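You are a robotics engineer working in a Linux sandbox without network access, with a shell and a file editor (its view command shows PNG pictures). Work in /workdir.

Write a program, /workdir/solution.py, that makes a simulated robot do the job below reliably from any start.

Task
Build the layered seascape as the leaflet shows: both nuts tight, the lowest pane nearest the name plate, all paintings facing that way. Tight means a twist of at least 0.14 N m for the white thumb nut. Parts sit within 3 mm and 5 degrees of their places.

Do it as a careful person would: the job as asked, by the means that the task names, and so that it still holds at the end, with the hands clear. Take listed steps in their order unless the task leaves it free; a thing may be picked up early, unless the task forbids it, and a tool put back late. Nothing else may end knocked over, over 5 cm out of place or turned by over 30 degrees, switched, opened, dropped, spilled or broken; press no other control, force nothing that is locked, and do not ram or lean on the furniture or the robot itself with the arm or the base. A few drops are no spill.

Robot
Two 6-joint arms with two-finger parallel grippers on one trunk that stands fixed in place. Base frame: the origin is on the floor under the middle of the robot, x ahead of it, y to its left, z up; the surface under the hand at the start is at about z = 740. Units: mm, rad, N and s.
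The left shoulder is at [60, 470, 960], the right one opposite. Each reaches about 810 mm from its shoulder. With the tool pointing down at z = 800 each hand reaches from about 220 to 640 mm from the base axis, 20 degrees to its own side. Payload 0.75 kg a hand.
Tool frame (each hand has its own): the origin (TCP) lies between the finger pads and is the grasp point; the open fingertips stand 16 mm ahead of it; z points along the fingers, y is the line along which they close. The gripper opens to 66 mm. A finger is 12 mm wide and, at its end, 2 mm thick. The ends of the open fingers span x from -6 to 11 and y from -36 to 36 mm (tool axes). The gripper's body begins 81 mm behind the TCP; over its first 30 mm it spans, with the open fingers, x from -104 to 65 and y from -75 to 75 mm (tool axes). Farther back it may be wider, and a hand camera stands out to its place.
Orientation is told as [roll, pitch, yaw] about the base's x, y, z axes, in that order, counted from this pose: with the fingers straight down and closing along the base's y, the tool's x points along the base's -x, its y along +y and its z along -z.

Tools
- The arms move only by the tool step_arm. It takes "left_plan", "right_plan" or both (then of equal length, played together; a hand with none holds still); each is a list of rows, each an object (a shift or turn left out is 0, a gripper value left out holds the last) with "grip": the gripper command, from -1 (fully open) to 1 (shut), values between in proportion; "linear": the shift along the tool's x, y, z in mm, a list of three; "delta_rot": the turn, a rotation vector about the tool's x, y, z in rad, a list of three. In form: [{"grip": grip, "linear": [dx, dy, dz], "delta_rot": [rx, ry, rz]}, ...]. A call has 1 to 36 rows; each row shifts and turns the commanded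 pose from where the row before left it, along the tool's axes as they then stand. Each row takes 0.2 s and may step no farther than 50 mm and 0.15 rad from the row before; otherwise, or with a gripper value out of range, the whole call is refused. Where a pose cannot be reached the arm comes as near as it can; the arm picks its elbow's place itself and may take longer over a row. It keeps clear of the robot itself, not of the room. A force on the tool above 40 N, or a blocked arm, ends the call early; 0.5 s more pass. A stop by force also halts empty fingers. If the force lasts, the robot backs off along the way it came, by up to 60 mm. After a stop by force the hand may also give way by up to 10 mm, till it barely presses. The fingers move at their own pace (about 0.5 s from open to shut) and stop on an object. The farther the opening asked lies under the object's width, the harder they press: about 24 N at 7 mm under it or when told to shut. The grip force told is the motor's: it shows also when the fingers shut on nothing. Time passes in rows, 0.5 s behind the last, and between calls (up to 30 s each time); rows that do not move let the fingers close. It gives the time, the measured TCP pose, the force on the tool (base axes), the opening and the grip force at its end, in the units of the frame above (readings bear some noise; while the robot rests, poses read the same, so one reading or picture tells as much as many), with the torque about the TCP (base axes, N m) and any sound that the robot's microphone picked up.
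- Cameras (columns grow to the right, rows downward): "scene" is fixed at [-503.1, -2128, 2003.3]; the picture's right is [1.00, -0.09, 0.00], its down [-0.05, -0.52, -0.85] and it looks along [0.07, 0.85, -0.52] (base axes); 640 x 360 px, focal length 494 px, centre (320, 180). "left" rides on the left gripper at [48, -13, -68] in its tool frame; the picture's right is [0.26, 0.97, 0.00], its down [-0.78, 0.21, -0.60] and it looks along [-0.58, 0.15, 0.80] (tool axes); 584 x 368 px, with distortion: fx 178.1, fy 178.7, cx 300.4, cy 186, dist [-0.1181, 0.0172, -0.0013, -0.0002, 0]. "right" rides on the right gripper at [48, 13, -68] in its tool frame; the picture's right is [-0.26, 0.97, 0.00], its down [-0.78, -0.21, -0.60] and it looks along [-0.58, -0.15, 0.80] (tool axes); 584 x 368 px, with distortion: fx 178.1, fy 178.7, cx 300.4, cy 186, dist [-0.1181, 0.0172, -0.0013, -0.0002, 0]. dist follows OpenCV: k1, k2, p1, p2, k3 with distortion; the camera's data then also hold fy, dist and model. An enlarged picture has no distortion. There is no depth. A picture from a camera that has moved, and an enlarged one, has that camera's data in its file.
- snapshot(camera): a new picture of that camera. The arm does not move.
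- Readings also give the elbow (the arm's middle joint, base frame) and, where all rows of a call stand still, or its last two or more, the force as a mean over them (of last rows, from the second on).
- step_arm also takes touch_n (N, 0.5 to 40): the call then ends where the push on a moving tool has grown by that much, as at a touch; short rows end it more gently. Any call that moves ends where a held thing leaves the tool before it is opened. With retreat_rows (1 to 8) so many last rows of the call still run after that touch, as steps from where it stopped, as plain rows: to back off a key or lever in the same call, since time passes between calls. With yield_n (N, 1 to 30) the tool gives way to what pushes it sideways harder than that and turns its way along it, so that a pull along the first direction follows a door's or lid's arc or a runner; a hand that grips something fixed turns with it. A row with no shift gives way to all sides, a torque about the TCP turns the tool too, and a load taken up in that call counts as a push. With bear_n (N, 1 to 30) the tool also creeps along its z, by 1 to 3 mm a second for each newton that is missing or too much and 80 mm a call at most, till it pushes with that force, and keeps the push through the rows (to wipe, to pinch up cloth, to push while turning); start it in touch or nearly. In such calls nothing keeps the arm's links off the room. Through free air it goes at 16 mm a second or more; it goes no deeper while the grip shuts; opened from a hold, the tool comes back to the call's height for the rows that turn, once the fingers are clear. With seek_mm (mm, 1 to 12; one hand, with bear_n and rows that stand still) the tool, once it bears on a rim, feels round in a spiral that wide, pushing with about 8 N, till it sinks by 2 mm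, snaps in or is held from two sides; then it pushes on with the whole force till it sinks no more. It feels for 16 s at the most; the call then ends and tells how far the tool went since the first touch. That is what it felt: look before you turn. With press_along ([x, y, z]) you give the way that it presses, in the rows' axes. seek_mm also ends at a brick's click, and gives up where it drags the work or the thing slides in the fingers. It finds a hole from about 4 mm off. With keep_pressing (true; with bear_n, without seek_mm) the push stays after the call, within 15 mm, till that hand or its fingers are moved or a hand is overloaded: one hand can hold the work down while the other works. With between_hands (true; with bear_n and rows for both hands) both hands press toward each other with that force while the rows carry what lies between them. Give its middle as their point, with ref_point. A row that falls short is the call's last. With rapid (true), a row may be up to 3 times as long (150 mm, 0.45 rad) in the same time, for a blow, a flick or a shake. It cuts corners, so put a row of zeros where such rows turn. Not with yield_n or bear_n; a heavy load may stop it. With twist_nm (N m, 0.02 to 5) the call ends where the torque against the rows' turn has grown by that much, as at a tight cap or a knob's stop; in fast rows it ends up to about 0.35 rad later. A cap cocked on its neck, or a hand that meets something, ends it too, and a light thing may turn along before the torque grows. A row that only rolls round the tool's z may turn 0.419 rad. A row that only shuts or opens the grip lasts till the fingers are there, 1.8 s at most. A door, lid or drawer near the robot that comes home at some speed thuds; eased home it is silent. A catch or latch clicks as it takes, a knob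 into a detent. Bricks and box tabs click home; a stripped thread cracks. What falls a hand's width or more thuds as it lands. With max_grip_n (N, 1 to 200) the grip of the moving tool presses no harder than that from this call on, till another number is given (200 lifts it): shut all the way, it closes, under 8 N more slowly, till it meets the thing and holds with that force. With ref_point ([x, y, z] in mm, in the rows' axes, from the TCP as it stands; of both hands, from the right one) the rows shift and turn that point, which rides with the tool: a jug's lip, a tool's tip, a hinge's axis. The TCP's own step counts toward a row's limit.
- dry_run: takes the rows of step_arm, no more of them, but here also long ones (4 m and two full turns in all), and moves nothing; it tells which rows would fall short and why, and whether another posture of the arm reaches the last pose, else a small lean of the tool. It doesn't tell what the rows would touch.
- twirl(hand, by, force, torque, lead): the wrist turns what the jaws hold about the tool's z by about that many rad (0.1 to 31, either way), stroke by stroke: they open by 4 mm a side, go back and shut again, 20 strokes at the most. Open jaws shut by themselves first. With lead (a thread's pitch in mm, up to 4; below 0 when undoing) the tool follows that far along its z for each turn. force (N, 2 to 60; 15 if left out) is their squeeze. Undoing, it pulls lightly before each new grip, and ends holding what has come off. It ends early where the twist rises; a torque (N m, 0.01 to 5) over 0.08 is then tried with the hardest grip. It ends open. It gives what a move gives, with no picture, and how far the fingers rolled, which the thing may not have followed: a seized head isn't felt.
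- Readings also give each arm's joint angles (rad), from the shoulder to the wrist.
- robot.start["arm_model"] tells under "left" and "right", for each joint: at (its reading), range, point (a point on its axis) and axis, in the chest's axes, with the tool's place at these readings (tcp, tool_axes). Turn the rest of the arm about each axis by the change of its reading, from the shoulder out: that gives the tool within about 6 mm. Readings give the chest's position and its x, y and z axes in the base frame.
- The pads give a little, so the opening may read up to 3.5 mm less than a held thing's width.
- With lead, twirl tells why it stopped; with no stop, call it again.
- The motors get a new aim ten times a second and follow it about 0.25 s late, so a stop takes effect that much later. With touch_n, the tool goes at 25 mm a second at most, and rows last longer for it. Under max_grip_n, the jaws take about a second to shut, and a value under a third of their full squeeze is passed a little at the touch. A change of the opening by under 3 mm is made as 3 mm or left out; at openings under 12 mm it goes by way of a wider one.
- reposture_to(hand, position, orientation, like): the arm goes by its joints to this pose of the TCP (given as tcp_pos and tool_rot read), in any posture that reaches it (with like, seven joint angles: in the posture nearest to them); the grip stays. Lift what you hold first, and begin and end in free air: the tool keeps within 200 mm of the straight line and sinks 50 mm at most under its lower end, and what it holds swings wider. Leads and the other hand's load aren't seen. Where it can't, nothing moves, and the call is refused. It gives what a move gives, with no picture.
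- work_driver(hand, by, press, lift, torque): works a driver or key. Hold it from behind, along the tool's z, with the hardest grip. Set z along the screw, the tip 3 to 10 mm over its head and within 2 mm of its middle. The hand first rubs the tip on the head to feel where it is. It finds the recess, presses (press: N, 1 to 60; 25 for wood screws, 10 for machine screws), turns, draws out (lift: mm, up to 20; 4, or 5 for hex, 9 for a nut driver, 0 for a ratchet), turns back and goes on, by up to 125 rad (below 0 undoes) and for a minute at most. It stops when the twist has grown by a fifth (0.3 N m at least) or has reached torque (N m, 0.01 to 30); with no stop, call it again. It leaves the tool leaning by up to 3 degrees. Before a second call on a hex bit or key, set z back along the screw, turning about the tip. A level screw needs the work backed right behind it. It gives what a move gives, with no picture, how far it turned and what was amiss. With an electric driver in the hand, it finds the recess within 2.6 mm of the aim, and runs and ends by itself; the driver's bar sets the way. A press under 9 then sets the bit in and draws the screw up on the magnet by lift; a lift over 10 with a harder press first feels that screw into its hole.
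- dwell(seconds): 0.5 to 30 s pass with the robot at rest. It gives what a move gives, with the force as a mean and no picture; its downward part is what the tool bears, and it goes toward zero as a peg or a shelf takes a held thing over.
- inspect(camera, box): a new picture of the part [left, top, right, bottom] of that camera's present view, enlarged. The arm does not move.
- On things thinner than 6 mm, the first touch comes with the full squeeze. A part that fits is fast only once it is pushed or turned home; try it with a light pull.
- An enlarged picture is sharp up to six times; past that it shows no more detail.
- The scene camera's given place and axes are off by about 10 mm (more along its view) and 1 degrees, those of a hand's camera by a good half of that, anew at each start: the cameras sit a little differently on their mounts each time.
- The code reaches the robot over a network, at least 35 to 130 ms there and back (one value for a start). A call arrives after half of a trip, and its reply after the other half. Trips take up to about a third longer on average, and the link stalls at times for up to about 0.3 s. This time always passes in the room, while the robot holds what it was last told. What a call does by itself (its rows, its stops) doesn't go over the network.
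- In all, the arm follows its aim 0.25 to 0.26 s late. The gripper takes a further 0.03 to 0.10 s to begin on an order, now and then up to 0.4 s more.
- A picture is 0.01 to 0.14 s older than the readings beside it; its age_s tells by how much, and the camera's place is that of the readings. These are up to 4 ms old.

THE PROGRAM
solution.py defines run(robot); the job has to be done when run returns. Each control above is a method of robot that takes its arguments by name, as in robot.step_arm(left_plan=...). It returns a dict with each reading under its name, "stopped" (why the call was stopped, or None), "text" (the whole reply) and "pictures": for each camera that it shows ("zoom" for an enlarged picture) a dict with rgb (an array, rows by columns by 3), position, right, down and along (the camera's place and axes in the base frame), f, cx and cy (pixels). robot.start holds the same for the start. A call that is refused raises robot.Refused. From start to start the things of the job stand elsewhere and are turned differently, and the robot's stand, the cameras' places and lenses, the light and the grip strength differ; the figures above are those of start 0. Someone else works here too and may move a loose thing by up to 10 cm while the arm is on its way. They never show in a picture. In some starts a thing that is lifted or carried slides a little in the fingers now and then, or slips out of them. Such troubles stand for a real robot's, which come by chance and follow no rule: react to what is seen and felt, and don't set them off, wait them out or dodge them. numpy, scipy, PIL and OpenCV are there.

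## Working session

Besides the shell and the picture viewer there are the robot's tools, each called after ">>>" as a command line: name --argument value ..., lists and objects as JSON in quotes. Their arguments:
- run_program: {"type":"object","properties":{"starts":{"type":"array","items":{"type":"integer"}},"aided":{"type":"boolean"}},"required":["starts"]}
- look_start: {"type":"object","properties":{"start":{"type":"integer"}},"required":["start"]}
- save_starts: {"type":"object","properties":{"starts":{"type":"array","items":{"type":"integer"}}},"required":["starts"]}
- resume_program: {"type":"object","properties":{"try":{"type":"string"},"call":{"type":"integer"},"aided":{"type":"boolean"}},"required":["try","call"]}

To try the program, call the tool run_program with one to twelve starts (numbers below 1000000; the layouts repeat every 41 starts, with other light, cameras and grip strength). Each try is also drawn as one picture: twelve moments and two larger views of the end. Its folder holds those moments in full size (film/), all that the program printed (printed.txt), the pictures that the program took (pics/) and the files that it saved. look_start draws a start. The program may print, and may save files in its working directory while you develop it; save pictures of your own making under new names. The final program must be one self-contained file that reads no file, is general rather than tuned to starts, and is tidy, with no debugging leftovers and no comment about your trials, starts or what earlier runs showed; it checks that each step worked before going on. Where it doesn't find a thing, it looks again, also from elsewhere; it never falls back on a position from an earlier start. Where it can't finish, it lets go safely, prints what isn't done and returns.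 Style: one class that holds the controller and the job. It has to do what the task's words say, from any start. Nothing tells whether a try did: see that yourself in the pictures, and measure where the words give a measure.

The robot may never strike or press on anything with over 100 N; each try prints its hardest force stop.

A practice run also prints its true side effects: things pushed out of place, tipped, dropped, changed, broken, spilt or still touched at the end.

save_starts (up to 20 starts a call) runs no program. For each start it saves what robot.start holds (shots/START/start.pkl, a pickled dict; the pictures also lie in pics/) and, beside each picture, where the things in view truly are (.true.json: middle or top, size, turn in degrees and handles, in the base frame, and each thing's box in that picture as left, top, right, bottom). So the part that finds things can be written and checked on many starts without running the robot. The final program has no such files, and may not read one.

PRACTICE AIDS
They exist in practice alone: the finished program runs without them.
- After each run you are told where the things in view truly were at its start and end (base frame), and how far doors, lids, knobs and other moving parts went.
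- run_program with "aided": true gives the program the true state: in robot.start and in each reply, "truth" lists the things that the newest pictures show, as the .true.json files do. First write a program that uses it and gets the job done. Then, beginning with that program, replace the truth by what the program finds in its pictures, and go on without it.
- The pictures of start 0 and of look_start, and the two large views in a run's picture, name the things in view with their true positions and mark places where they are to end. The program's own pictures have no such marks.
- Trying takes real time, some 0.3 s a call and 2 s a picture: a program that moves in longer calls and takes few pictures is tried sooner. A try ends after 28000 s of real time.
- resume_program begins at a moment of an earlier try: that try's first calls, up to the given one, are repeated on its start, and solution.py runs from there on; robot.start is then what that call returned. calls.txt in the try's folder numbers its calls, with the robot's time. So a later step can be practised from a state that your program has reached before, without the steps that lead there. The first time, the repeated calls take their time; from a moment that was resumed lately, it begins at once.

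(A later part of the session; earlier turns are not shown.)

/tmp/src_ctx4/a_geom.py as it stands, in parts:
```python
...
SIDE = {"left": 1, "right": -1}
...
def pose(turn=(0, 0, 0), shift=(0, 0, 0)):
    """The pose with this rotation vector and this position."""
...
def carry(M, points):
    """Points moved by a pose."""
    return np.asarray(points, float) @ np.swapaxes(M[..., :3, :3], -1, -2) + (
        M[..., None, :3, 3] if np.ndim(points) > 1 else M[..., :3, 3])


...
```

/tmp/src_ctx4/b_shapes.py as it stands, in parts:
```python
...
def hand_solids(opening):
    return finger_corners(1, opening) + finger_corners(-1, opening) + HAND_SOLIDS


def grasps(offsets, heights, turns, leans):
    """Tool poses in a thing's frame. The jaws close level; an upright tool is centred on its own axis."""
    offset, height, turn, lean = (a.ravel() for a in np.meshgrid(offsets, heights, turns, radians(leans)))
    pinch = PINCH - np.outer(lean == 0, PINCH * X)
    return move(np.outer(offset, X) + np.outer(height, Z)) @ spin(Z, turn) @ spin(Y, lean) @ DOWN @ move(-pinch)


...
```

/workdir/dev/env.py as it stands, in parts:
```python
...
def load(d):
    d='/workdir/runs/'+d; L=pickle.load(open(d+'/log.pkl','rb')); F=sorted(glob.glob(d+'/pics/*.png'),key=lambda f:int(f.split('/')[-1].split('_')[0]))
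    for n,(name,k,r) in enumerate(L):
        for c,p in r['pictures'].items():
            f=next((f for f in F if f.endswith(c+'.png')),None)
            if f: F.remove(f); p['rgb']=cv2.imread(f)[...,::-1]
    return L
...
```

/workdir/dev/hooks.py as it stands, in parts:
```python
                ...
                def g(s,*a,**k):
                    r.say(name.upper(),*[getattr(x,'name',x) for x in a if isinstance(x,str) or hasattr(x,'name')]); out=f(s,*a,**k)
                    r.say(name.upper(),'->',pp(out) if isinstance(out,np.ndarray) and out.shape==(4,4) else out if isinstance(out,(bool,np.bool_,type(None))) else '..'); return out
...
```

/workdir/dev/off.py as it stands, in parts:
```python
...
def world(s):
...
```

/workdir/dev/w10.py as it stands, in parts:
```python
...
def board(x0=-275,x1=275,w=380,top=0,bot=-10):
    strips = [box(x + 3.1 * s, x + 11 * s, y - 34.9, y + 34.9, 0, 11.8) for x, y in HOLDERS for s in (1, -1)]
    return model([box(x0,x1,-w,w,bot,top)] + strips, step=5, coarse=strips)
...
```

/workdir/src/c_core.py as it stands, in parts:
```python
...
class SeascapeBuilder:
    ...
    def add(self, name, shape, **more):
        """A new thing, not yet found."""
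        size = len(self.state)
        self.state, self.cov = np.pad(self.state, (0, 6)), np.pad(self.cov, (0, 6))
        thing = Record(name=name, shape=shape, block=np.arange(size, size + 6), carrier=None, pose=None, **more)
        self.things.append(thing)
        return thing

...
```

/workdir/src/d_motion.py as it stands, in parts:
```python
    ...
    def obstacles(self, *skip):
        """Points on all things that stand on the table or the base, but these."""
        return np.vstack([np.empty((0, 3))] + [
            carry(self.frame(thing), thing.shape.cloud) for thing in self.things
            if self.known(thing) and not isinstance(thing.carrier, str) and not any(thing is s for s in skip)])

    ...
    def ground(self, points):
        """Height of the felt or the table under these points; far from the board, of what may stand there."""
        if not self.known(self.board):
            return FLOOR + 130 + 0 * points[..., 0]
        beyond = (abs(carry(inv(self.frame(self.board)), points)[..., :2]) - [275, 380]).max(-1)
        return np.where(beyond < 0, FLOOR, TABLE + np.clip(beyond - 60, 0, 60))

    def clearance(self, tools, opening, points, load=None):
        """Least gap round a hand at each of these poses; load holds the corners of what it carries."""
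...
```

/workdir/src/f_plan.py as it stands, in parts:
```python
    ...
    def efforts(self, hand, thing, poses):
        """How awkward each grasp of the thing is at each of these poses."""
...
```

```bash
cd /workdir; cat src/e_find.py src/f_plan.py
```

```text
    # ------------------------------------------------------------ finding things

    def top_view(self, views, height):
        """Log colours of the plane at this height as seen from above, and where they are known."""
        points = np.dstack([GRID, np.full(GRID.shape[:2], height)])
        layers, weights = [], []
        for view in views:
            camera, lens = self.camera(view), self.lens(view)
            local = carry(inv(camera), points)
            coarse = local[1::3, 1::3]
            shown = in_sight(view, coarse.reshape(-1, 3), lens, self.blockers(view, None))
            shown = cv2.resize(shown.reshape(coarse.shape[:2]).astype(np.uint8), GRID.shape[1::-1])
            feather = np.clip(cv2.distanceTransform(shown, cv2.DIST_L2, 3) / 6 - 0.3, 0, 1)
            steep = (camera[2, 3] - height) / norm(local, axis=2)
            weights.append(feather * steep ** 8 * (steep > 0.4))
            layers.append(np.log(sample(view.image, project(view, local, lens)) + 10))
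        layers, weights = np.array(layers), np.array(weights)[..., None]
        total = weights.sum(0) + 1e-9
        rough = (layers * weights).sum(0) / total
        for layer, weight in zip(layers, weights[..., 0]):
            if (weight > 0.05).any():
                layer -= np.median((layer - rough)[weight > 0.05], axis=0)
        return (layers * weights).sum(0) / total, total[..., 0] > 1e-4

    def match(self, thing, views, poses, shift, yaw):
        """Takes the thing to be at whichever of these poses the pictures bear out best, if any."""
        former, thing.pose, best = thing.pose, None, (0, None)
        for M in poses:
            fits = [self.sight(view, thing.shape, lambda _: M, self.blockers(view, thing), resting(M, shift, yaw))
                    for view in views]
            fits = [fit for fit in fits if fit is not None and fit.size >= thing.least_size]
            support, size = sum(fit.share * fit.size for fit in fits), sum(fit.size for fit in fits)
            if support > (thing.least_share + 0.1) * size and support - 0.6 * size > best[0]:
                best = support - 0.6 * size, M
        if best[1] is None:
            thing.pose = former
            return False
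        self.put(thing, None, best[1], resting(best[1], 1.5 * shift, yaw))
        return any([self.see(view, thing) for view in views])

    def survey(self):
        """Pictures of the whole table from high up, in postures that also tell the arms' errors."""
        views = []
        for hand, side in SIDE.items():
            self.withdraw(hand)
        for hand, side in SIDE.items():
            for x, y, z, yaw, ahead, out in SURVEY if self.arms[hand].held is None else ():
                lean = radians([out * side, -ahead, 0])
                self.travel(hand, pose(lean, (x, y * side, z)) @ spin(Z, radians(yaw * side)) @ DOWN, grip=-1)
                views.append(self.photograph(hand))
            self.withdraw(hand)
        for view in views[::2]:
            self.see_fingers(view)
        return views

    def find_base(self, views):
        """Finds the base, but for a half turn."""
        spots = []
        for view in views:
            logs, known = self.top_view([view], FLOOR + DECK)
            spots += [(*spot, view) for spot in patches(np.clip(warmth(logs), 0, 1), known, (165, 165), 22,
                                                        radians(np.arange(0, 90, 15)), 1)]
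        spots.sort(key=lambda spot: -spot[0])
        for _, x, y, yaw, view in spots:
            if self.match(self.base, [view], flat(x, y, yaw + np.arange(4) * pi / 2), 8, 0.12):
                if sum(bool(self.see(spot[-1], self.base)) for spot in spots if spot[-1] is not view) >= 2:
                    return True
        self.base.pose = None
        return False

    def find_name_plate(self):
        """Turns the base's frame so that the name plate is toward its -x."""
        y, z = np.meshgrid(np.linspace(-1, 1, 15), np.linspace(5, 11, 4))
        patch = np.stack([np.full(y.size, -92), y.ravel(), z.ravel()], 1)
        for turn in sorted((0, pi), key=lambda turn: -np.cos(yaw_of(self.base.pose) + turn)) * 2:
            face = self.base.pose @ spin(Z, turn)
            view = self.view_from(carry(face, (-92, 0, 12)), 170, face[:3, 0] - Z)
            if view is None or not self.see(view, self.base, resting(self.base.pose, 2, 0.01)):
                continue
            tones = []
            for points in (patch * [1, 26, 1], patch * [1, 25, 1] + 62 * np.outer(np.sign(y), Y)):
                local = carry(inv(self.camera(view)) @ self.base.pose @ spin(Z, turn), points)
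                local = local[in_sight(view, local, self.lens(view), self.blockers(view, None))]
                if len(local) > 15:
                    colours = sample(view.image, project(view, local, self.lens(view))[None])
                    tones.append(np.median(warmth(np.log(colours + 10))))
            if len(tones) == 2 and tones[1] > 0.25 and not 0.45 < tones[0] / tones[1] < 0.7:
                half = spin(Z, turn + pi * (tones[0] > 0.6 * tones[1]))
                self.base.pose = self.base.pose @ half
                self.cov[self.base.block] = adjoint(half) @ self.cov[self.base.block]
                self.cov[:, self.base.block] = self.cov[:, self.base.block] @ adjoint(half).T
                return
        raise RuntimeError("the name plate can't be seen")

    def find_board(self, views):
        logs, known = self.top_view(views, FLOOR + 4)
        M = find_board(warmth(logs), known)
        self.put(self.board, None, M, resting(M, 4, 0.015))
        self.put(self.leaflet, self.board, LEAFLET_ON_BOARD, 0)
        for pane, (x, y) in zip(self.panes, HOLDERS):
            self.put(pane, self.board, flat(x, y, -pi / 2, 0), IN_HOLDER)
        return sum(bool(self.see(view, self.board)) for view in views) >= 3

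    def spots(self, thing, views):
        """Where on the table the pictures show something like this thing."""
        logs, known = self.top_view(views, FLOOR + 12)
        local = carry(inv(self.frame(self.board)), np.dstack([GRID, 0 * GRID[..., 0]]))
        size = np.ptp(thing.shape.corners, axis=0)[:2] - 4
        yaws = radians([0, 45] if thing.name == "nut" else np.arange(0, 180, 6))
        known &= (local[..., 0] > -305) & (abs(local[..., 1]) < np.where(local[..., 0] < 50, 480, 405))
        known = cv2.erode(known.astype(np.uint8), np.ones((5, 5))) > 0
        return [spot[1:] for spot in patches(thing.feature(logs), known, size, 3 + size[1] / 3.5, yaws, 4)
                if spot[0] > 0.2]

    def examine(self, thing, x, y, yaw):
        """Looks at a spot from near by; true if the thing lies there, in any way."""
        corners = thing.shape.corners
        middle, length = thing.shape.middle, np.ptp(corners, axis=0).max()
        spot = np.array([x, y, FLOOR])
        view = self.view_from(spot + 12 * Z, 170 + length / 4, points=spot + box(-1, 1, -1, 1, 0, 0) * (35 + length / 4))
        heights = set(np.minimum(self.ground(spot + box(-6, 6, -6, 6, 0, 0)), FLOOR))
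        poses = []
        for roll, height in itertools.product(range(4), heights):
            rest = spin(X, roll * pi / 2) @ move(-middle)
            rest = move(-carry(rest, corners)[:, 2].min() * Z) @ rest
            turns = (0, pi) if thing.name != "nut" else np.arange(12) * pi / 6 if roll == 1 else (0,)
            poses += [flat(x, y, yaw + turn, height) @ rest for turn in turns]
        return view is not None and self.match(thing, [view], poses, 5, 0.1)

    def search(self, thing, views):
        """Finds a thing that lies on the table: in these pictures, or else in new ones of all the table."""
        for _ in range(3):
            thing.pose = None
            if thing is self.base:
                if self.find_base(views):
                    return self.find_name_plate()
            elif views and any(self.examine(thing, *spot) for spot in self.spots(thing, views)):
                return
            views = self.survey()
        raise RuntimeError(f"the {thing.name} can't be found")

    def locate(self, thing):
        """Looks from several sides at the place where a thing is missed, and then searches for it."""
        last = self.frame(thing)
        top = np.r_[carry(last, thing.shape.middle)[:2], carry(last, thing.shape.cloud)[:, 2].max()]
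        views = []
        for way in (X, Y, -Y, -X):
            view = self.view_from(top, 250, way - 2.5 * Z)
            if view is None:
                continue
            views.append(view)
            if thing.carrier is None:
                if self.match(thing, views, [last], 6, 0.08):
                    return
            elif self.check(view, thing.carrier) and self.see(view, thing, ASKEW):
                return
        if thing.name.endswith("pane"):
            raise RuntimeError(f"the {thing.name} can't be found")
        self.search(thing, views)

    # ------------------------------------------------------------ planning

    def effort(self, hand, M):
        """How awkward a pose is for the arm; infinite where it can't be reached."""
        q, length = backward(hand, M) - self.state[self.arms[hand].block[ZEROS]], stretch(hand, M)
        spare = np.minimum(q - JOINT_LOW, JOINT_HIGH - q).min(-1)
        cost = (np.maximum(length - 560, 0) / 20) ** 2 + (np.maximum(0.3 - spare, 0) / 0.17) ** 2
        return np.where((length < REACH) & (spare > 0) & (M[..., 0, 3] > 215), cost, np.inf)

    def efforts(self, hand, thing, poses):
        """How awkward each grasp of the thing is at each of these poses."""
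        tools = poses[:, None] @ thing.grasps
        tilt = np.arccos(np.clip(-tools[..., 2, 2], -1, 1))
        pinch = carry(thing.grasps, PINCH)
        cost = (np.maximum(self.effort(hand, tools), self.effort(hand, move(HOVER * Z) @ tools)) + (tilt / 0.8) ** 2
                + 20 * abs(tools[..., 2, 1]) - 0.5 * tools[..., 2, 0]
                + (norm(pinch[:, :2], axis=1) / 30) ** 2 + (pinch[:, 2] - pinch[:, 2].min()) / 3)
        return np.where(tilt < 1.05, cost, np.inf)

    def hindrance(self, thing, tool, points):
        """The cost of what stands round a grasp, and the opening for it: where room is short, the fingers open less."""
        tools = move(np.outer([0, 15, HOVER], Z)) @ tool
        narrow, wide = cramp(self.clearance(tools, thing.width + SPREAD / 2, points).min()), np.inf
        if narrow < np.inf:
            wide = cramp(self.clearance(tools, thing.width + SPREAD, points).min())
        return (wide, thing.width + SPREAD) if wide <= narrow else (narrow, thing.width + SPREAD / 2)

    def plan(self, thing, goals=None, extra=0, skip=()):
        """The best hand, grasp, opening and goal to take the thing, and in one go to one of these poses, if any."""
        start = self.frame(thing)
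        costs = {hand: self.efforts(hand, thing, start[None]) + extra
                 + (0 if goals is None else self.efforts(hand, thing, goals)) for hand in SIDE}
        here, there = self.obstacles(*skip), self.obstacles(thing, *skip)
        best = Record(cost=np.inf)
        for least, hand, number in sorted((least, hand, number) for hand in SIDE
                                          for number, least in enumerate(costs[hand].min(0))):
            if least >= best.cost:
                break
            grasp = thing.grasps[number]
            hindrance, opening = self.hindrance(thing, start @ grasp, here)
            cost = costs[hand][:, number] + hindrance
            for goal in np.argsort(cost)[:40]:
                if cost[goal] < best.cost and goals is not None:
                    tools = move(np.outer([10, 25, 45], Z)) @ goals[goal] @ grasp
                    cost[goal] += cramp(self.clearance(tools, thing.width + SPREAD, there).min())
                if cost[goal] < best.cost:
                    best = Record(hand=hand, grasp=grasp, opening=opening, goal=goal, cost=cost[goal])
        return best

    def onward(self, thing, poses, goals, extra=0):
        """For each pose, the least effort of taking the thing from there to one of the goals."""
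        return np.min([(self.efforts(hand, thing, poses) + (self.efforts(hand, thing, goals) + extra).min(0)).min(1)
                       for hand in SIDE], axis=0)

    def free_places(self, thing, avoid):
        """Poses on the felt where the thing can stand, and how much room it has at each."""
        x, y, yaw = (a.ravel() for a in np.meshgrid(np.arange(-250, 50, 40), np.arange(-340, 341, 40),
                                                    np.arange(0, 2 * pi, pi / 6 if thing.name != "nut" else pi / 2)))
        local = flat(x, y, yaw, 0)
        local = local[(abs(carry(local, thing.shape.corners)[..., :2]) < [268, 372]).all((1, 2))]
        poses = self.frame(self.board) @ local
        outline = carry(poses, np.unique(cloud(thing.shape.corners, 12) * [1, 1, 0], axis=0))[..., :2]
        room = KDTree(np.vstack([self.obstacles(thing), avoid])[:, :2]).query(outline)[0].min(1)
        return poses[room > 20], room[room > 20]

    def way_home(self):
        """The base's poses from now till the hands reach its studs and slots from above."""
        def places(front, side):
            x, y = (a.ravel() for a in np.meshgrid(np.arange(front, -65, 15), np.arange(-side, side + 1, 15)))
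            poses = np.vstack([way[-1:], self.frame(self.board) @ flat(x, y, 0, 0)])
            return poses, norm((poses - way[-1])[:, :2, 3], axis=1) / 100 + 1.5 * (np.arange(len(poses)) > 0)

        def spinning(thing, at):
            return np.min([(self.efforts(hand, thing, at) + upright_only(thing)).min(1) for hand in SIDE], axis=0)

        way = [self.base.pose]
        if abs(wrap(yaw_of(way[0]) - yaw_of(self.frame(self.board)))) > 0.35:
            poses, cost = places(-150, 60)
            way.append(poses[1 + np.argmin((cost + spinning(self.base, poses))[1:])])
        poses, cost = places(-178, 75)
        for nut, side in zip(self.nuts, (1, -1)):
            cost += 2 * np.minimum(spinning(nut, poses @ nut_seats(side)[0]), 60)
        for number, pane in enumerate(self.panes):
            if pane.carrier is not self.base:
                cost += 0.5 * np.minimum(self.onward(pane, poses @ pane_seat(number), self.frame(pane)[None]), 60)
        return way + [poses[np.argmin(cost)]]
```

```bash
cd /workdir; cat src/g_skill.py
```

```text
    # ------------------------------------------------------------ handling

    def unrest(self, thing):
        """Covariance of a move that the thing may have made unseen."""
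        if isinstance(thing.carrier, str):
            return spread_about(move(-PINCH) @ thing.pose, SLIP)
        if thing.carrier is None:
            return resting(thing.pose, 1.5, 0.015)
        return IN_HOLDER if thing.carrier is self.board else IN_SEAT

    def check(self, view, thing):
        return self.see(view, thing, self.unrest(thing))

    def holding(self, hand, thing):
        return thing.width - 4.2 < self.opening(hand) < thing.width + 3

    def take_hold(self, thing, plan):
        """Shuts the fingers on the thing in the planned grasp; false if it isn't where it was."""
        hand, planned = plan.hand, self.frame(thing)
        over = move(HOVER * Z) @ planned @ plan.grasp
        self.make_room(hand, over)
        self.travel(hand, over, grip=grip_for(plan.opening))
        view = self.photograph(hand)
        self.see_fingers(view)
        if thing.carrier is not None:
            self.see(view, thing.carrier)
        if not self.check(view, thing):
            self.locate(thing)
            return False
        if norm((self.frame(thing) - planned)[:3, 3]) > 8:
            return False
        goal = self.frame(thing) @ plan.grasp
        self.glide(hand, [move(HOVER * Z) @ goal, move(21 * Z) @ goal], pace=0.5)
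        self.glide(hand, [move(9 * Z) @ goal], pace=0.4)
        if self.lower(hand, goal):
            self.grip(hand, 0)
            if self.holding(hand, thing):
                return True
        self.let_go(hand, thing)
        self.locate(thing)
        return False

    def let_go(self, hand, thing):
        """Opens the fingers and lifts them off the thing."""
        self.arms[hand].held = None
        self.grip(hand, thing.width + SPREAD)
        self.glide(hand, [within_reach(hand, move(HOVER * Z) @ self.tool(hand))], pace=0.6)

    def pick(self, thing, plan):
        """Takes the thing up; false if it isn't where it was."""
        hand = plan.hand
        if not self.take_hold(thing, plan):
            return False
        found = twist(inv(self.tool(hand)) @ self.frame(thing) @ plan.grasp) * [0, 1, 0, 1, 0, 1]
        self.put(thing, hand, untwist(found) @ inv(plan.grasp), 0)
        self.doubt(thing, 0.25 * self.unrest(thing))
        self.arms[hand].held = thing
        self.glide(hand, [move(HOVER * Z) @ self.tool(hand)], pace=0.4)
        return True

    def release(self, hand, thing, carrier, M):
        """Lets go of the thing, which is at M in this carrier's frame."""
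        self.let_go(hand, thing)
        self.put(thing, carrier, M, 0)
        self.doubt(thing, self.unrest(thing))

    def recover(self, hand, thing):
        """Finds a thing that has slipped out of the fingers."""
        M = self.frame(thing)
        self.release(hand, thing, None, flat(*M[:2, 3], yaw_of(M)))
        self.locate(thing)

    def set_down(self, hand, M):
        """Stands the held thing on the felt."""
        thing = self.arms[hand].held
        self.make_room(hand, M)
        self.travel(hand, move(22 * Z) @ M @ inv(thing.pose))
        self.check(self.photograph(hand), thing)
        self.glide(hand, [move(9 * Z) @ M @ inv(thing.pose)], pace=0.4)
        self.lower(hand, move(-0.5 * Z) @ M @ inv(thing.pose))
        self.release(hand, thing, None, M)
        if not self.check(self.photograph(hand), thing):
            self.locate(thing)

    def tool_for(self, thing, M):
        """The tool's pose that brings the held thing to M in the base's frame."""
        return self.frame(self.base) @ M @ inv(thing.pose)

    def watch(self, hand):
        """Looks at the held thing and at the base under it; false if the base isn't there."""
        view = self.photograph(hand)
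        self.check(view, self.arms[hand].held)
        return self.check(view, self.base)

    def astray(self, thing, M):
        """How far the thing's corners are from where they would be at M in the base's frame."""
        corners = thing.shape.corners
        return carry(inv(self.frame(self.base) @ M) @ self.frame(thing), corners) - corners

    def approach(self, hand, M):
        """Brings the held thing to M, just over the base, with the base in sight."""
        thing = self.arms[hand].held
        for _ in range(3):
            over = self.tool_for(thing, move(16 * Z) @ M)
            self.make_room(hand, over)
            self.travel(hand, over)
            if self.watch(hand):
                break
            self.locate(self.base)
        self.glide(hand, [self.tool_for(thing, move(7 * Z) @ M)], pace=0.4)
        self.watch(hand)
        self.glide(hand, [self.tool_for(thing, M)], pace=0.4)

    def insert(self, hand, seat):
        """Takes the held thing into its seat. Where it stands on something instead, tries a little aside."""
        thing = self.arms[hand].held
        ways = ways_in(thing)
        tools = self.tool_for(thing, seat @ ways[:, 0])
        way = ways[np.argmin(np.minimum(self.effort(hand, tools), 50) + stretch(hand, tools) / 100 + 2 * tools[:, 2, 2])]
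        for number, radius in enumerate((0, 0, 1.2, 1.2, 1.2, 1.2, 2.4, 2.4, 2.4, 2.4, 2.4)):
            aside = seat @ spin(Z, 2.4 * number) @ move(radius * X) @ spin(Z, -2.4 * number)
            self.approach(hand, aside @ way[0])
            for step in way[1:]:
                if not self.lower(hand, self.tool_for(thing, aside @ step)):
                    break
            if self.entered(hand, seat):
                return True
            here = self.tool(hand)
            rise = (self.tool_for(thing, move(8 * Z) @ seat @ way[0]) - here)[2, 3]
            self.glide(hand, [move(rise * Z) @ here], pace=0.4, free=False)
        return False

    def entered(self, hand, seat):
        """Looks whether the held thing is well down in its seat; a nut must stay there through its first turn."""
        thing = self.arms[hand].held

        def down():
            self.watch(hand)
            astray = self.astray(thing, seat)
            if thing.name != "nut":
                return astray[:, 2].max() < thing.short
            return astray[:, 2].mean() < thing.short and norm(astray[:, :2].mean(0)) < 3
        if not down():
            return False
        if thing.name == "nut":
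            self.roll(hand, STROKE)
            if not down():
                self.roll(hand, -STROKE)
                return False
        return True

    def straddle(self, hand, nut):
        """Centres the open fingers round a nut on its stud, wound back for a stroke."""
        def goal(height=0):
            M = self.frame(self.base) @ move(nut.pose[:3, 3] + (20 + height) * Z)
            return M @ self.wound_back(hand, M @ DOWN) @ DOWN @ move(-2.5 * X)
        for _ in range(4):
            view = self.photograph(hand)
            self.see_fingers(view)
            if not self.check(view, self.base):
                self.let_go(hand, nut)
                self.locate(self.base)
                self.make_room(hand, goal())
                self.travel(hand, goal(HOVER), grip=grip_for(nut.width + SPREAD))
                continue
            if norm((self.tool(hand) - goal())[:3, 3]) < 2.4:
                return
            self.glide(hand, [move((goal(14) - self.tool(hand))[2, 3] * Z) @ self.tool(hand), goal(14)], pace=0.5)
            self.glide(hand, [goal(6)], pace=0.4)
            self.lower(hand, goal())

    def screw(self, hand, seat):
        """Runs the started nut down its stud, stroke by stroke, and tightens it."""
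        nut, self.arms[hand].held = self.arms[hand].held, None
        self.put(nut, self.base, seat, 0)
        free, misses = FREE_RUN - 2 * STROKE, 0
        for _ in range(12):
            self.roll(hand, -STROKE, nut.width + 11)
            self.straddle(hand, nut)
            quick = min(free, 2 * STROKE)
            self.roll(hand, quick - STROKE, 0)
            free -= quick
            misses = 0 if self.holding(hand, nut) else misses + 1
            if misses == 2:
                raise LookupError("the nut has left its stud")
            if self.tighten(hand, nut, quick - STROKE):
                return
        raise RuntimeError("a nut doesn't get tight")

    def tighten(self, hand, nut, roll):
        """Turns the nut on by small steps; true once it resists with well over the twist asked or the pads slip."""
        twists = [0] * 5
        while roll < STROKE - 0.01 and self.holding(hand, nut):
            roll += 0.08 if twists[-1] > 0.8 * NUT_TWIST else 0.2
            self.roll(hand, roll)
            twists.append(self.twist_felt(hand))
            if min(twists[-2:]) > 1.7 * NUT_TWIST or min(twists[-5:]) > 0.8 * NUT_TWIST < max(twists[-5:]) - 0.08:
                return True
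        return False

    def seated(self, view, thing, seat):
        """Looks whether the thing sits in its seat."""
        if not (self.check(view, self.base) and self.see(view, thing, ASKEW)):
            self.locate(thing)
        astray = self.astray(thing, seat)
        return norm(astray.mean(0)) < 2.2 and abs(astray).max() < 4

    def drag(self, goal):
        """Slides the base to this place and then turns it there, holding it by the light bar."""
        base = self.base
        for _ in range(8):
            shift = (goal - base.pose)[:3, 3] * [1, 1, 0]
            turn = np.clip(wrap(yaw_of(goal) - yaw_of(base.pose)), -2.4, 2.4)
            plan = self.plan(base, None, upright_only(base), (base, self.bar))
            sliding = norm(shift) > 14 or abs(turn) > 0.25 and plan.cost == np.inf
            if sliding:
                plan = self.plan(base, move([shift]) @ base.pose, 0, (base, self.bar))
            if plan.cost == np.inf or not sliding and abs(turn) <= 0.25:
                return
            hand = plan.hand
            if not sliding and abs(self.roll_at(hand, base.pose @ plan.grasp) - turn / 2) > pi / 2:
                plan.grasp = spin(Z, pi) @ plan.grasp
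            if not self.take_hold(base, plan):
                continue
            start, tool = base.pose, self.tool(hand)
            if sliding:
                self.glide(hand, [move(shift * share - 3 * Z) @ tool for share in (0.1, 1)], pace=0.3, free=False)
            else:
                self.roll(hand, self.roll_at(hand, tool) - turn, pace=0.25)
            M = self.tool(hand) @ inv(tool) @ start
            base.pose = flat(*M[:2, 3], yaw_of(M))
            self.let_go(hand, base)
            view = self.photograph(hand)
            if not self.match(base, [view], [start, *line(start, base.pose, 9)], 3, 0.04):
                self.locate(base)
                view = self.photograph(hand)
            if not self.seated(view, self.bar, BAR_SEATS[int(self.bar.pose[0, 0] < 0)]):
                self.mount(self.bar, BAR_SEATS)

    def make_way(self, thing):
        """Slides a pane outward in its holder, if that lets a hand get at the thing much better."""
        best = Record(cost=min(self.plan(thing).cost, 60) - 5, pane=None)
        for pane, (x, y) in zip(self.panes, HOLDERS):
            rest = pane.pose
            if pane.carrier is self.board and norm((self.frame(pane) - self.frame(thing))[:2, 3]) < 130:
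                others = KDTree(self.obstacles(pane, self.board))
                for shift in (30, 45, 60) if best.cost > 2 else ():
                    goal = pane.pose = flat(x, y + shift * np.sign(y), -pi / 2, 0)
                    cost = self.plan(thing).cost + shift / 15
                    if cost < best.cost and others.query(carry(self.frame(pane), pane.shape.cloud))[0].min() > 2:
                        best = Record(cost=cost, pane=pane, goal=goal)
                    pane.pose = rest
        if best.pane is None:
            return False
        pane, goal = best.pane, best.goal
        plan = self.plan(pane, self.frame(self.board) @ goal[None])
        if plan.cost < np.inf and self.take_hold(pane, plan):
            shift = (self.frame(self.board) @ goal - self.frame(pane))[:3, 3]
            self.glide(plan.hand, [move(shift + Z) @ self.tool(plan.hand)], pace=0.2, free=False)
            self.release(plan.hand, pane, self.board, goal)
            if not self.check(self.photograph(plan.hand), pane):
                self.locate(pane)
        return plan.cost < np.inf

    # ------------------------------------------------------------ the job

    def stage(self, thing, goals, extra=0, avoid=np.empty((0, 3))):
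        """Moves the thing about the felt till one grasp takes it to one of the goals; gives that plan."""
        for _ in range(8):
            in_the_way = (norm((avoid - self.frame(thing)[:3, 3])[:, :2], axis=1) < 26).any()
            plan = Record(cost=np.inf) if in_the_way else self.plan(thing, goals, extra)
            if thing.carrier is not None or plan.cost < 7:
                break
            if self.make_way(thing):
                continue
            poses, room = self.free_places(thing, avoid)
            far = 30 + norm((poses - goals[0])[:, :2, 3], axis=1) / 20
            later = np.minimum(self.onward(thing, poses, goals, extra), far) + (30 / room) ** 2
            relay = self.plan(thing, poses, later[:, None])
            if plan.cost <= relay.cost + 3:
                break
            try:
                if self.pick(thing, relay):
                    self.set_down(relay.hand, poses[relay.goal])
            except LookupError:
                self.recover(relay.hand, thing)
        if plan.cost == np.inf:
            raise RuntimeError(f"no hand can take the {thing.name} to its place")
        return plan

    def mount(self, thing, seats):
        """Puts a part into one of these seats; takes it anew if it slips from the fingers or sits badly."""
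        is_nut = thing.name == "nut"
        for _ in range(6):
            plan = self.stage(thing, self.frame(self.base) @ seats, upright_only(thing) if is_nut else 0)
            hand, seat = plan.hand, seats[plan.goal]
            try:
                if not self.pick(thing, plan):
                    continue
                if is_nut:
                    seat = seat @ self.wound_back(hand, self.tool_for(thing, seat))
                if not self.insert(hand, seat):
                    break
                if is_nut:
                    self.screw(hand, seat)
            except LookupError:
                self.recover(hand, thing)
                continue
            self.release(hand, thing, self.base, seat)
            if self.seated(self.photograph(hand), thing, seat):
                return
            if is_nut:
                break
        raise RuntimeError(f"the {thing.name} doesn't go into its place")

    def share_out(self, pair, seats):
        """Pairs two like parts with the two sides of the base, so that each has an easy way."""
        def cost(thing, side):
            here, goals = self.frame(thing), seats(side)
            return min(self.onward(thing, here[None], goals)[0], 10) + norm((goals[0] - here)[:2, 3]) / 50
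        sides = min(((1, -1), (-1, 1)), key=lambda sides: sum(map(cost, pair, sides)))
        return list(zip(pair, sides))

    def find_all(self):
        for _ in range(3):
            views = self.survey()
            if self.find_base(views) and self.find_board(views):
                break
        else:
            raise RuntimeError("the base and its board can't be found")
        for thing in [self.bar, *self.rails, *self.nuts]:
            self.search(thing, views)
        self.find_name_plate()

    def fit_rails(self):
        for rail, side in self.share_out(self.rails, lambda side: self.base.pose @ rail_seat(side)[None]):
            self.mount(rail, rail_seat(side)[None])
            self.base.shape, rail.pose = joined(self.base.shape, rail.shape, rail_seat(side)), None
            self.base.least_share = rail.least_share

    def bring_base_near(self):
        """Clears the nuts out of the base's way, each to its side, and slides the base to where the hands reach it."""
        way, poses = self.way_home(), []
        for start, goal in itertools.pairwise(way):
            moved = move((goal - start)[:3, 3]) @ start
            poses += [start, *line(start, moved), *line(moved, goal)]
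        swept = carry(np.array(poses), cloud(box(-92, 92, -92, 92, 0, 0), 15)).reshape(-1, 3)
        for nut, side in self.share_out(self.nuts, lambda side: way[-1] @ nut_seats(side)):
            self.stage(nut, way[-1] @ nut_seats(side), upright_only(nut), swept)
        for goal in way[1:]:
            self.drag(goal)

    def fit_nuts(self):
        for nut, side in self.share_out(self.nuts, lambda side: self.base.pose @ nut_seats(side)):
            self.mount(nut, nut_seats(side))
```

```bash
cd /workdir; cat dev/rec.py dev/hooks.py dev/j1.py dev/off.py dev/lg.sh; cat /tmp/t5.py
```

```text
import pickle, time, traceback
np.set_printoptions(suppress=True,linewidth=190,precision=2)
def pp(M):
    t=twist(M); return f"({t[3]:.1f},{t[4]:.1f},{t[5]:.1f}|{degrees(t[0]):.1f},{degrees(t[1]):.1f},{degrees(t[2]):.1f})"
class Rec:
    def __init__(s,r):
        s.r=r; s.start=r.start; s.Refused=r.Refused; s.log=[('start',{},s.slim(r.start))]; s.n=0; s.limit=1e9; s.f=open('log.txt','w')
    def slim(s,r): return {**r,'pictures':{c:{k:v for k,v in p.items() if k!='rgb'} for c,p in (r.get('pictures') or {}).items()}}
    def __getattr__(s,name):
        def f(**k):
            r=getattr(s.r,name)(**k); s.n+=1; s.log.append((name,k,s.slim(r)))
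            if r.get('t',0)>s.limit: raise KeyboardInterrupt('dev time limit')
            if r.get('stopped'): s.say('STOPPED',name,r['stopped'])
            for l in r['text'].split('\n'):
                if l and not l.startswith(('t:','left_','right_','chest','left joints','right joints')) and name not in('snapshot','inspect'): s.say('  TEXT',l[:200])
            return r
        return f
    def say(s,*a): print(s.n,*a,file=s.f,flush=True)
    def save(s): pickle.dump(s.log,open('log.pkl','wb'))


def traced(r):
    class T(SeascapeBuilder):
        def see(s, view, thing, motion=None):
            s.fits=[]; c0=inv(s.camera(view))@s.frame(thing); out=super().see(view,thing,motion); c1=inv(s.camera(view))@s.frame(thing)
            r.say('  see',thing.name,out,' '.join(f'{f.share:.2f}/{f.size:.0f}/{f.surprise:.1f}' if f else '-' for f in s.fits),'moved',pp(inv(c0)@c1),'pose',pp(thing.pose))
            if SHOW and out is not None: s.draw(view,thing)
            return out
        def draw(s,view,thing):
            if not hasattr(view,'ov'): view.ov=cv2.resize(view.image.clip(0,255).astype(np.uint8),None,fx=2,fy=2,interpolation=cv2.INTER_CUBIC); view.n=getattr(view,'n',r.n)
            e=visible_edges(view,thing.shape,inv(s.camera(view))@s.frame(thing),s.lens(view),s.blockers(view,thing))
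            if e is not None:
                for a in (e.pixels+.5)*2-.5: cv2.circle(view.ov,tuple(int(round(v*4)) for v in a),3,(255,0,255),-1,cv2.LINE_AA,2)
            cv2.imwrite(f'ov{view.n:03d}.jpg',view.ov[...,::-1])
        def photograph(s,*a,**k):
            v=super().photograph(*a,**k); v.n=r.n; s.tell(); return v
        def tell(s):
            old=s.__dict__.setdefault('told',set())
            for t in r.log[-1][2].get('truth') or []:
                key=f"{t['name']} {t['centre']} yaw {t.get('yaw')} z {t.get('foot_top_z')} "+' '.join(f'{k}={v}' for k,v in t.items() if k not in('name','centre','yaw','foot_top_z','size','box','handles','boxes'))
                if key not in old: old.add(key); r.say('    TRUE',key[:200])
        def sight(s,*a,**k):
            f=super().sight(*a,**k); s.__dict__.setdefault('fits',[]).append(f); return f
        def glide(s,hand,poses,**k):
            out=super().glide(hand,poses,**k); r.say('  glide',hand,out,'miss',(s.tool(hand)-poses[-1])[:3,3],degrees(twist(s.tool(hand)@inv(poses[-1]))[:3]),'F',s.reply[hand+'_wrist_force'],'op',s.opening(hand),s.rel(hand)); return out
        def rel(s,hand):
            t=s.arms[hand].held
            return '' if t is None or not s.known(s.base) else 'in base '+pp(inv(s.frame(s.base))@s.frame(t))
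        def travel(s,hand,goal,grip=None):
            out=super().travel(hand,goal,grip); r.say(' travel',hand,out,goal[:3,3],'miss',(s.tool(hand)-goal)[:3,3]); return out
        def grip(s,hand,opening):
            super().grip(hand,opening); r.say('  grip',hand,opening,'->',s.opening(hand),s.reply[hand+'_grasp_force'])
        def roll(s,hand,goal,opening=None,**k):
            out=super().roll(hand,goal,opening,**k); r.say('  roll',hand,round(goal,2),opening,'at',round(float(-SIDE[hand]*s.arms[hand].q[5]),2),'twist',round(float(s.twist_felt(hand)),3),'op',s.opening(hand),s.reply[hand+'_grasp_force'],'F',s.reply[hand+'_wrist_force'],'tool',carry(inv(s.frame(s.base)),s.tool(hand)[:3,3])); return out
        def plan(s,thing,*a,**k):
            p=super().plan(thing,*a,**k); r.say('PLAN',thing.name,p.cost<1e9 and (p.hand,int(p.goal),round(float(p.cost),1),p.opening,pp(p.grasp@DOWN))); return p
        def survey(s):
            s.surveys=getattr(s,'surveys',0)+1
            if s.surveys>MAXSURVEY: raise KeyboardInterrupt('dev survey limit')
            return super().survey()
        def mark(s,name):
            r.limit=s.reply['t']+STEPLIMIT
            d={k:v for k,v in s.__dict__.items() if k not in('robot','fits')}
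            d['reply']={k:v for k,v in s.reply.items() if k!='pictures'}
            pickle.dump({k:v for k,v in _plain(d).items()},open(f'ck_{name}.pkl','wb')); r.say('MARK',name,'t',s.reply['t'])
    for name in ('pick','insert','release','locate','examine','match','find_name_plate','fetch','mount','drag','screw','seated','set_down','home','stage','take_hold','entered','tighten','recover','search','make_way'):
        if hasattr(SeascapeBuilder,name):
            def wrap_(name=name,f=getattr(SeascapeBuilder,name)):
                def g(s,*a,**k):
                    r.say(name.upper(),*[getattr(x,'name',x) for x in a if isinstance(x,str) or hasattr(x,'name')]); out=f(s,*a,**k)
                    r.say(name.upper(),'->',pp(out) if isinstance(out,np.ndarray) and out.shape==(4,4) else out if isinstance(out,(bool,np.bool_,type(None))) else '..'); return out
                return g
            setattr(T,name,wrap_())
    return T(r)
SHOW=True; MAXSURVEY=1; STEPLIMIT=420
FEATS={'whiteness':whiteness,'brownness':brownness}
def _plain(d):
    import copy
    d=copy.deepcopy(d)
    for t in d['things']:
        if hasattr(t,'feature'): t.feature=t.feature.__name__
    return d
def restore(B,path):
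    d=pickle.load(open(path,'rb')); fresh=[dict(vars(t)) for t in B.things]; reply=B.reply
    B.__dict__.update(d); B.reply=reply
    for t,f in zip(B.things,fresh): t.__dict__.update({k:v for k,v in f.items() if k not in('pose','carrier')})
STEPS=[('found',lambda B:B.find_all()),('bar',lambda B:B.mount(B.bar,BAR_SEATS)),('rails',lambda B:B.fit_rails()),('near',lambda B:B.bring_base_near()),('nuts',lambda B:B.fit_nuts())]+[
  (n,lambda B,k=k:B.mount(B.panes[k],pane_seat(k)[None])) for k,n in enumerate(PANES)]
def run(robot):
    import json,os
    r=Rec(robot); cfg=json.load(open('/workdir/cfg.json')); names=[n for n,_ in STEPS]; first=0
    try:
        if cfg.get('from'):
            r.start={**r.start,'pictures':pickle.load(open('/workdir/shots/0/start.pkl','rb'))['pictures']}
        B=traced(r)
        if cfg.get('from'):
            restore(B,f"/workdir/runs/{cfg['try']}/ck_{cfg['from']}.pkl"); first=names.index(cfg['from'])+1
        r.limit=r.start['t']+STEPLIMIT
        for n,f in STEPS[first:names.index(cfg.get('to','sunset'))+1]: f(B); B.mark(n)
        for h in SIDE: B.withdraw(h)
    except (Exception,KeyboardInterrupt): traceback.print_exc(limit=-2); r.say(traceback.format_exc())
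    finally: r.save()
# offline dry run of the job's logic: perfect arms and eyes
exec(open('/workdir/dev/env.py').read())
class Off(SeascapeBuilder):
    out=''; t=95; between=None; turned=0; worst=(99,''); audit=False
    def lag(s,hand,q,way): return 0*q
    def sync(s,hand): s.arms[hand].synced=True
    def photograph(s,hand,points=None): s.t+=.3; return Record(hand=hand)
    def see(s,view,thing,motion=None): return True
    def see_fingers(s,view): pass
    def locate(s,thing): raise RuntimeError('locate '+thing.name)
    def take_hold(s,thing,plan):
        s.between=thing; s.turned=0; s.out+=f" {thing.name[:4]}:{plan.hand[0]}{plan.cost:.0f}/{degrees(np.arccos(min(1,-(s.frame(thing)@plan.grasp)[2,2]))):.0f}"; return super().take_hold(thing,plan)
    def set_down(s,hand,M): s.out+=f">({M[0,3]:.0f},{M[1,3]:.0f})"; super().set_down(hand,M)
    def drag(s,goal): s.out+=f" home({goal[0,3]:.0f},{goal[1,3]:.0f})"; super().drag(goal)
    def travel(s,hand,goal,grip=None):
        s.audit=True; out=super().travel(hand,goal,grip); s.audit=False; return out
    def make_way(s,t):
        o=super().make_way(t); s.out+=' WAY'*bool(o); return o
    def match(s,*a): return True
    def fake(s,**a):
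        r=dict(s.reply); r['stopped']=None
        for h in SIDE:
            if h+'_plan' not in a: continue
            M=reading_pose(r,h); P=[]
            for row in a[h+'_plan']:
                M=M@pose(row.get('delta_rot',(0,0,0)),row.get('linear',(0,0,0))); s.t+=.2; P.append(M)
                if 'grip' in row:
                    o=33*(1-row['grip']); r[h+'_opening']=max(o,s.between.width-1) if s.between is not None else o
                if not row.get('linear'): s.turned+=max(row.get('delta_rot',[0]*3)[2],0)
                q=backward(h,M)
                if stretch(h,M)>604 or (q<JOINT_LOW-.1).any() or (q>JOINT_HIGH+.1).any(): s.out+=f' !reach{stretch(h,M):.0f}{q.round(1)}' if '!reach' not in s.out[-60:] else ''
            if s.audit:
                held=s.arms[h].held; g=s.clearance(np.array(P),r[h+'_opening'],s.around(h),None if held is None else carry(held.pose,held.shape.corners)).min()
                if g<0: s.out+=f' !gap{g:.0f}'
            r[h+'_tcp_pos']=M[:3,3]; r[h+'_tool_rot']=Rotation.from_matrix((M@DOWN)[:3,:3]).as_euler('xyz'); r[h+'_moment']=np.array([0,0,.25*(s.turned>40)]); s.t+=.6
        return r
def world(s):
    d=pickle.load(open(f'/workdir/shots/{s}/start.pkl','rb')); rob=Record(start=d,Refused=ZeroDivisionError); B=Off(rob); rob.step_arm=B.fake; T={}
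    for c in ('scene','left','right'):
        for t in json.load(open(f'/workdir/shots/{s}/pics/000_{c}.true.json'))['things']: T[(t['name'],tuple(t['centre']))]=t
    T=list(T.values()); get=lambda n:[t for t in T if t['name']==n]
    P=lambda t,dy=90:flat(*t['centre'][:2],radians(t['yaw']+dy),t['foot_top_z'][0])
    M=P(get('sand pane')[0])@move([200,275,0]); B.put(B.board,None,M,0); B.put(B.leaflet,B.board,LEAFLET_ON_BOARD,0)
    for p,(x,y) in zip(B.panes,HOLDERS): B.put(p,B.board,flat(x,y,-pi/2,0),0)
    B.put(B.base,None,P(get('seascape base')[0]),0); B.put(B.bar,None,P(get('light bar')[0]),0)
    for r,t in zip(B.rails,get('notched rail')): B.put(r,None,P(t,-90),0)
    for r,t in zip(B.nuts,get('white thumb nut')): B.put(r,None,P(t),0)
    if B.nuts[1].pose is None: B.put(B.nuts[1],None,flat(*{10:(648,-262),19:(598,-303),27:(596,-297)}[s],0),0)
    if s==38: B.nuts[[n.pose[1,3]>300 for n in B.nuts].index(True)].pose=flat(386,379,pi,750.3)@spin(X,pi/2)@move(-9*Z)
    return B
def job(B):
    B.mount(B.bar,BAR_SEATS); B.fit_rails(); B.bring_base_near(); B.fit_nuts()
    for k,p in enumerate(B.panes): B.mount(p,pane_seat(k)[None])
if __name__=='__main__':
  for s in map(int,sys.argv[1:]):
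    t0=time.time(); B=world(s)
    for h in SIDE: B.withdraw(h)
    try: job(B)
    except RuntimeError as e: B.out+=' FAIL '+str(e)
    print(s,B.out,f'sim {B.t:.0f} cpu {time.time()-t0:.0f}',flush=True)
#!/bin/sh
# lg.sh RUN FROM TO [pattern to drop]
awk -v a=$2 -v b=$3 '$1>=a && $1<=b' /workdir/runs/$1/log.txt | grep -v "${4:-TRUE}" | grep -v "  TEXT stopped" | sed -E 's/(miss \[[^]]*\]) \[[^]]*\]/\1/; s/ +/ /g; s/; the commanded.*//' | cut -c1-170
import sys; A=sys.argv[1:]; sys.argv=sys.argv[:1]; __name__='x'
exec(open('/workdir/dev/off.py').read())
for s in (2,39,19,10,5,38):
    B=world(s); B.bar.pose=None
    for r in B.rails: r.pose=None
    for nut in B.nuts:
        p=B.plan(nut)
        if p.cost<5: continue
        print(s,nut.pose[:3,3],p.cost)
        for pane,(x,y) in zip(B.panes,HOLDERS):
            rest=pane.pose
            if norm((B.frame(pane)-nut.pose)[:2,3])<130:
                o=''
                for sh in (-45,30,45,60,75):
                    pane.pose=flat(x,y+sh*np.sign(y),-pi/2,0); p=B.plan(nut); o+=f' {sh}:{p.cost:.1f}'
                    if p.cost<99: o+=f"/gap{B.clearance(nut.pose@p.grasp[None],p.opening,B.obstacles(nut))[0]:.1f}"
                pane.pose=rest; print('   ',pane.name,o)
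        if s==38:
            e=B.efforts('left',nut,nut.pose[None])[0]; k=np.argsort(e)[:8]; print(e[k],B.clearance(nut.pose@nut.grasps[k],28,B.obstacles()),B.clearance(nut.pose@nut.grasps[k],28,B.obstacles(nut)), inv(B.board.pose)@nut.pose)
```

```bash
cd /workdir; export OMP_NUM_THREADS=1; (python3 dev/off.py 18 24 37 > /tmp/o1.txt 2>&1 &) ; cat > /tmp/t6.py <<'E'
import sys; A=sys.argv[1:]; sys.argv=sys.argv[:1]; __name__='x'
exec(open('/workdir/dev/off.py').read())
B=world(38)
nut=[n for n in B.nuts if n.pose[1,3]>300][0]
print(inv(B.board.pose)@nut.pose, nut.pose)
for h in SIDE:
    e=B.efforts(h,nut,nut.pose[None])[0]; k=np.argsort(e)[:6]
    for j in k:
        if e[j]>99: continue
        T=nut.pose@nut.grasps[j]
        c=carry(T,np.vstack(hand_solids(28.7))); g=c[:,2]-B.ground(c); 
        print(h,e[j].round(1),T[:3,2],T[:3,1],'ground',g.min().round(1),carry(inv(B.board.pose),c[g.argmin()]),'all',B.clearance(T[None],28.7,B.obstacles()),B.clearance(T[None],28.7,B.obstacles(nut)))
E
python3 /tmp/t6.py; cat shots/38/pics/000_scene.true.json | python3 -c "
import json,sys
for t in json.load(sys.stdin)['things']: print({k:v for k,v in t.items() if k!='box'})" | grep -v pane; sleep 45; cat /tmp/o1.txt
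```

```text
[[  -1.    -0.     0.  -163. ]
 [   0.    -0.     1.   401. ]
 [   0.     1.     0.     0.3]
 [   0.     0.     0.     1. ]] [[ -1.   -0.    0.  386. ]
 [  0.   -0.    1.  370. ]
 [  0.    1.    0.  750.3]
 [  0.    0.    0.    1. ]]
left 0.3 [ 0.   -0.56 -0.83] [-1.  0. -0.] ground -33.1 [-139.    564.36   16.95] all [-28.05] [-28.05]
left 0.5 [ 0.   -0.67 -0.74] [-1.  0. -0.] ground -54.4 [-139.    565.19   -4.42] all [-49.42] [-49.42]
left 0.8 [ 0.   -0.77 -0.64] [-1.  0. -0.] ground -75.7 [-139.    563.04  -25.69] all [-70.69] [-70.69]
left 0.8 [ 0.   -0.56 -0.83] [ 1. -0.  0.] ground -24.4 [-189.    505.05   25.59] all [-19.41] [-19.41]
left 1.2 [ 0.   -0.67 -0.74] [ 1. -0.  0.] ground -37.6 [-189.    507.66   12.39] all [-32.61] [-32.61]
left 1.2 [ 0.   -0.85 -0.53] [-1.  0. -0.] ground -96.5 [-139.    557.96  -46.46] all [-91.46] [-91.46]
{'name': 'seascape base', 'centre': [478.0, -31.0, 778.0], 'size': [184.0, 184.0, 56.0], 'yaw': -90.0, 'tilt': 0, 'foot_top_z': [750.0, 806.0]}
{'name': 'light bar', 'centre': [317.0, -26.0, 758.0], 'size': [22.0, 150.0, 16.0], 'yaw': -27.0, 'tilt': 0, 'foot_top_z': [750.0, 766.0]}
{'name': 'notched rail', 'centre': [487.0, 109.0, 763.0], 'size': [34.0, 172.0, 26.0], 'yaw': 90.0, 'tilt': 0, 'foot_top_z': [750.0, 776.0]}
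{'name': 'notched rail', 'centre': [489.0, -170.0, 763.0], 'size': [34.0, 172.0, 26.0], 'yaw': -90.0, 'tilt': 0, 'foot_top_z': [750.0, 776.0]}
{'name': 'white thumb nut', 'centre': [324.0, -139.0, 759.0], 'size': [20.0, 20.0, 18.0], 'yaw': -155.0, 'tilt': 0, 'foot_top_z': [750.0, 768.0]}
{'name': 'white thumb nut', 'centre': [386.0, 379.0, 750.0], 'size': [20.0, 20.0, 18.0], 'yaw': 3.0, 'tilt': 90, 'foot_top_z': [737.0, 762.0]}
{'name': 'seascape board', 'centre': [548.0, -30.0, 751.0], 'size': [760.0, 550.0, 22.0], 'yaw': -90.0, 'tilt': 0, 'foot_top_z': [740.0, 762.0]}
{'name': 'seascape leaflet', 'centre': [720.0, -29.0, 883.0], 'size': [420.0, 193.0, 265.0], 'yaw': -90.0, 'tilt': 0, 'foot_top_z': [750.0, 1015.0]}
18  ligh:r1/24 rail:l6/8>(298,-38) rail:r8/48 rail:r3/0 home(458,-81) base:r0/24 base:r0/0 home(386,-20) base:r-0/8 nut:r1/0 nut:l2/0 sand:r-0/8 surf:l0/8 wave:r0/0 boat:l0/16 ligh:l0/16 hill:r0/16 suns:l1/32 sim 643 cpu 6
24  ligh:l9/40 rail:l0/24 rail:r1/24>(435,-110) rail:r0/8 nut:r3/8>(355,-150) nut:l2/8>(355,210) home(455,75) base:l-0/8 base:l0/0 base:l0/0 home(427,15) base:l-0/16 nut:r0/0 nut:l0/0 sand:r-0/8 surf:l0/8 wave:r0/16 boat:l0/16 ligh:l0/24 hill:r3/40 suns:l7/48 sim 693 cpu 10
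37  ligh:r1/32 rail:l2/8 rail:r4/32 nut:l1/0>(432,372) home(452,77) base:l0/24 base:l0/0 home(424,17) base:l-0/16 nut:r0/0 nut:l0/0 sand:r-0/8 surf:l0/8 wave:r0/16 boat:l0/16 ligh:l0/16 hill:r2/40 suns:l6/40 sim 644 cpu 6
```

```bash
cd /workdir; python3 - <<'E'
import json,glob,collections
c=collections.Counter()
for s in range(41):
    names=set()
    for f in glob.glob(f'shots/{s}/pics/*.true.json'):
        for t in json.load(open(f))['things']: names.add(t['name'])
    c.update(names)
print(c)
E
ls runs/ | tr '\n' ' '; ls runs/*start38*/ | head -30; cat mont.py
```

```text
Counter({'wave pane': 40, 'notched rail': 40, 'hill pane': 40, 'sand pane': 40, 'lighthouse pane': 40, 'white thumb nut': 40, 'light bar': 40, 'surf pane': 40, 'boat pane': 40, 'seascape base': 40, 'sunset pane': 40, 'seascape board': 37, 'seascape leaflet': 23, 'teal t-shirt': 9, 'blue glass block': 1, 'panel frame': 1, 'green glass block': 1})
002_start1 004_start0 005_start0 006_start0 007_start0 008_start0 008_start19 008_start30 009_start0 010_start0 010_start19 011_start24 012_start0 012_start12 012_start18 012_start20 012_start24 012_start29 012_start31 012_start37 012_start38 012_start5 013_start19 013_start38 014_start0 015_start0 016_start0 017_start0 017_start12 017_start5 018_start0 018_start33 018_start7 019_start7 020_start42 020_start44 020_start45 020_start47 020_start49 020_start50 020_start52 020_start54 021_start42 021_start44 021_start45 021_start49 021_start50 021_start54 021_start55 021_start59 021_start65 021_start78 runs/012_start38/:
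calls.txt
film
film.png
log.pkl
log.txt
pics
printed.txt
solution.py

runs/013_start38/:
calls.txt
film
film.png
log.pkl
log.txt
pics
printed.txt
solution.py
tags.pkl
import sys
from PIL import Image, ImageDraw
def mont(files,out,cols=2,rot=False,scale=1.0):
    ims=[Image.open(f).convert('RGB') for f in files]
    if rot: ims=[i.rotate(180) for i in ims]
    if scale!=1: ims=[i.resize((int(i.width*scale),int(i.height*scale)),Image.LANCZOS) for i in ims]
    w=max(i.width for i in ims);h=max(i.height for i in ims)
    rows=(len(ims)+cols-1)//cols
    M=Image.new('RGB',(w*cols,h*rows))
    d=ImageDraw.Draw(M)
    for k,i in enumerate(ims):
        M.paste(i,((k%cols)*w,(k//cols)*h)); d.text(((k%cols)*w+3,(k//cols)*h+3),files[k].split('/')[-1],fill=(255,0,0))
    M.save(out)
if __name__=='__main__':
    a=sys.argv
    mont(a[5:],a[1],int(a[2]),a[3]=='1',float(a[4]))
```

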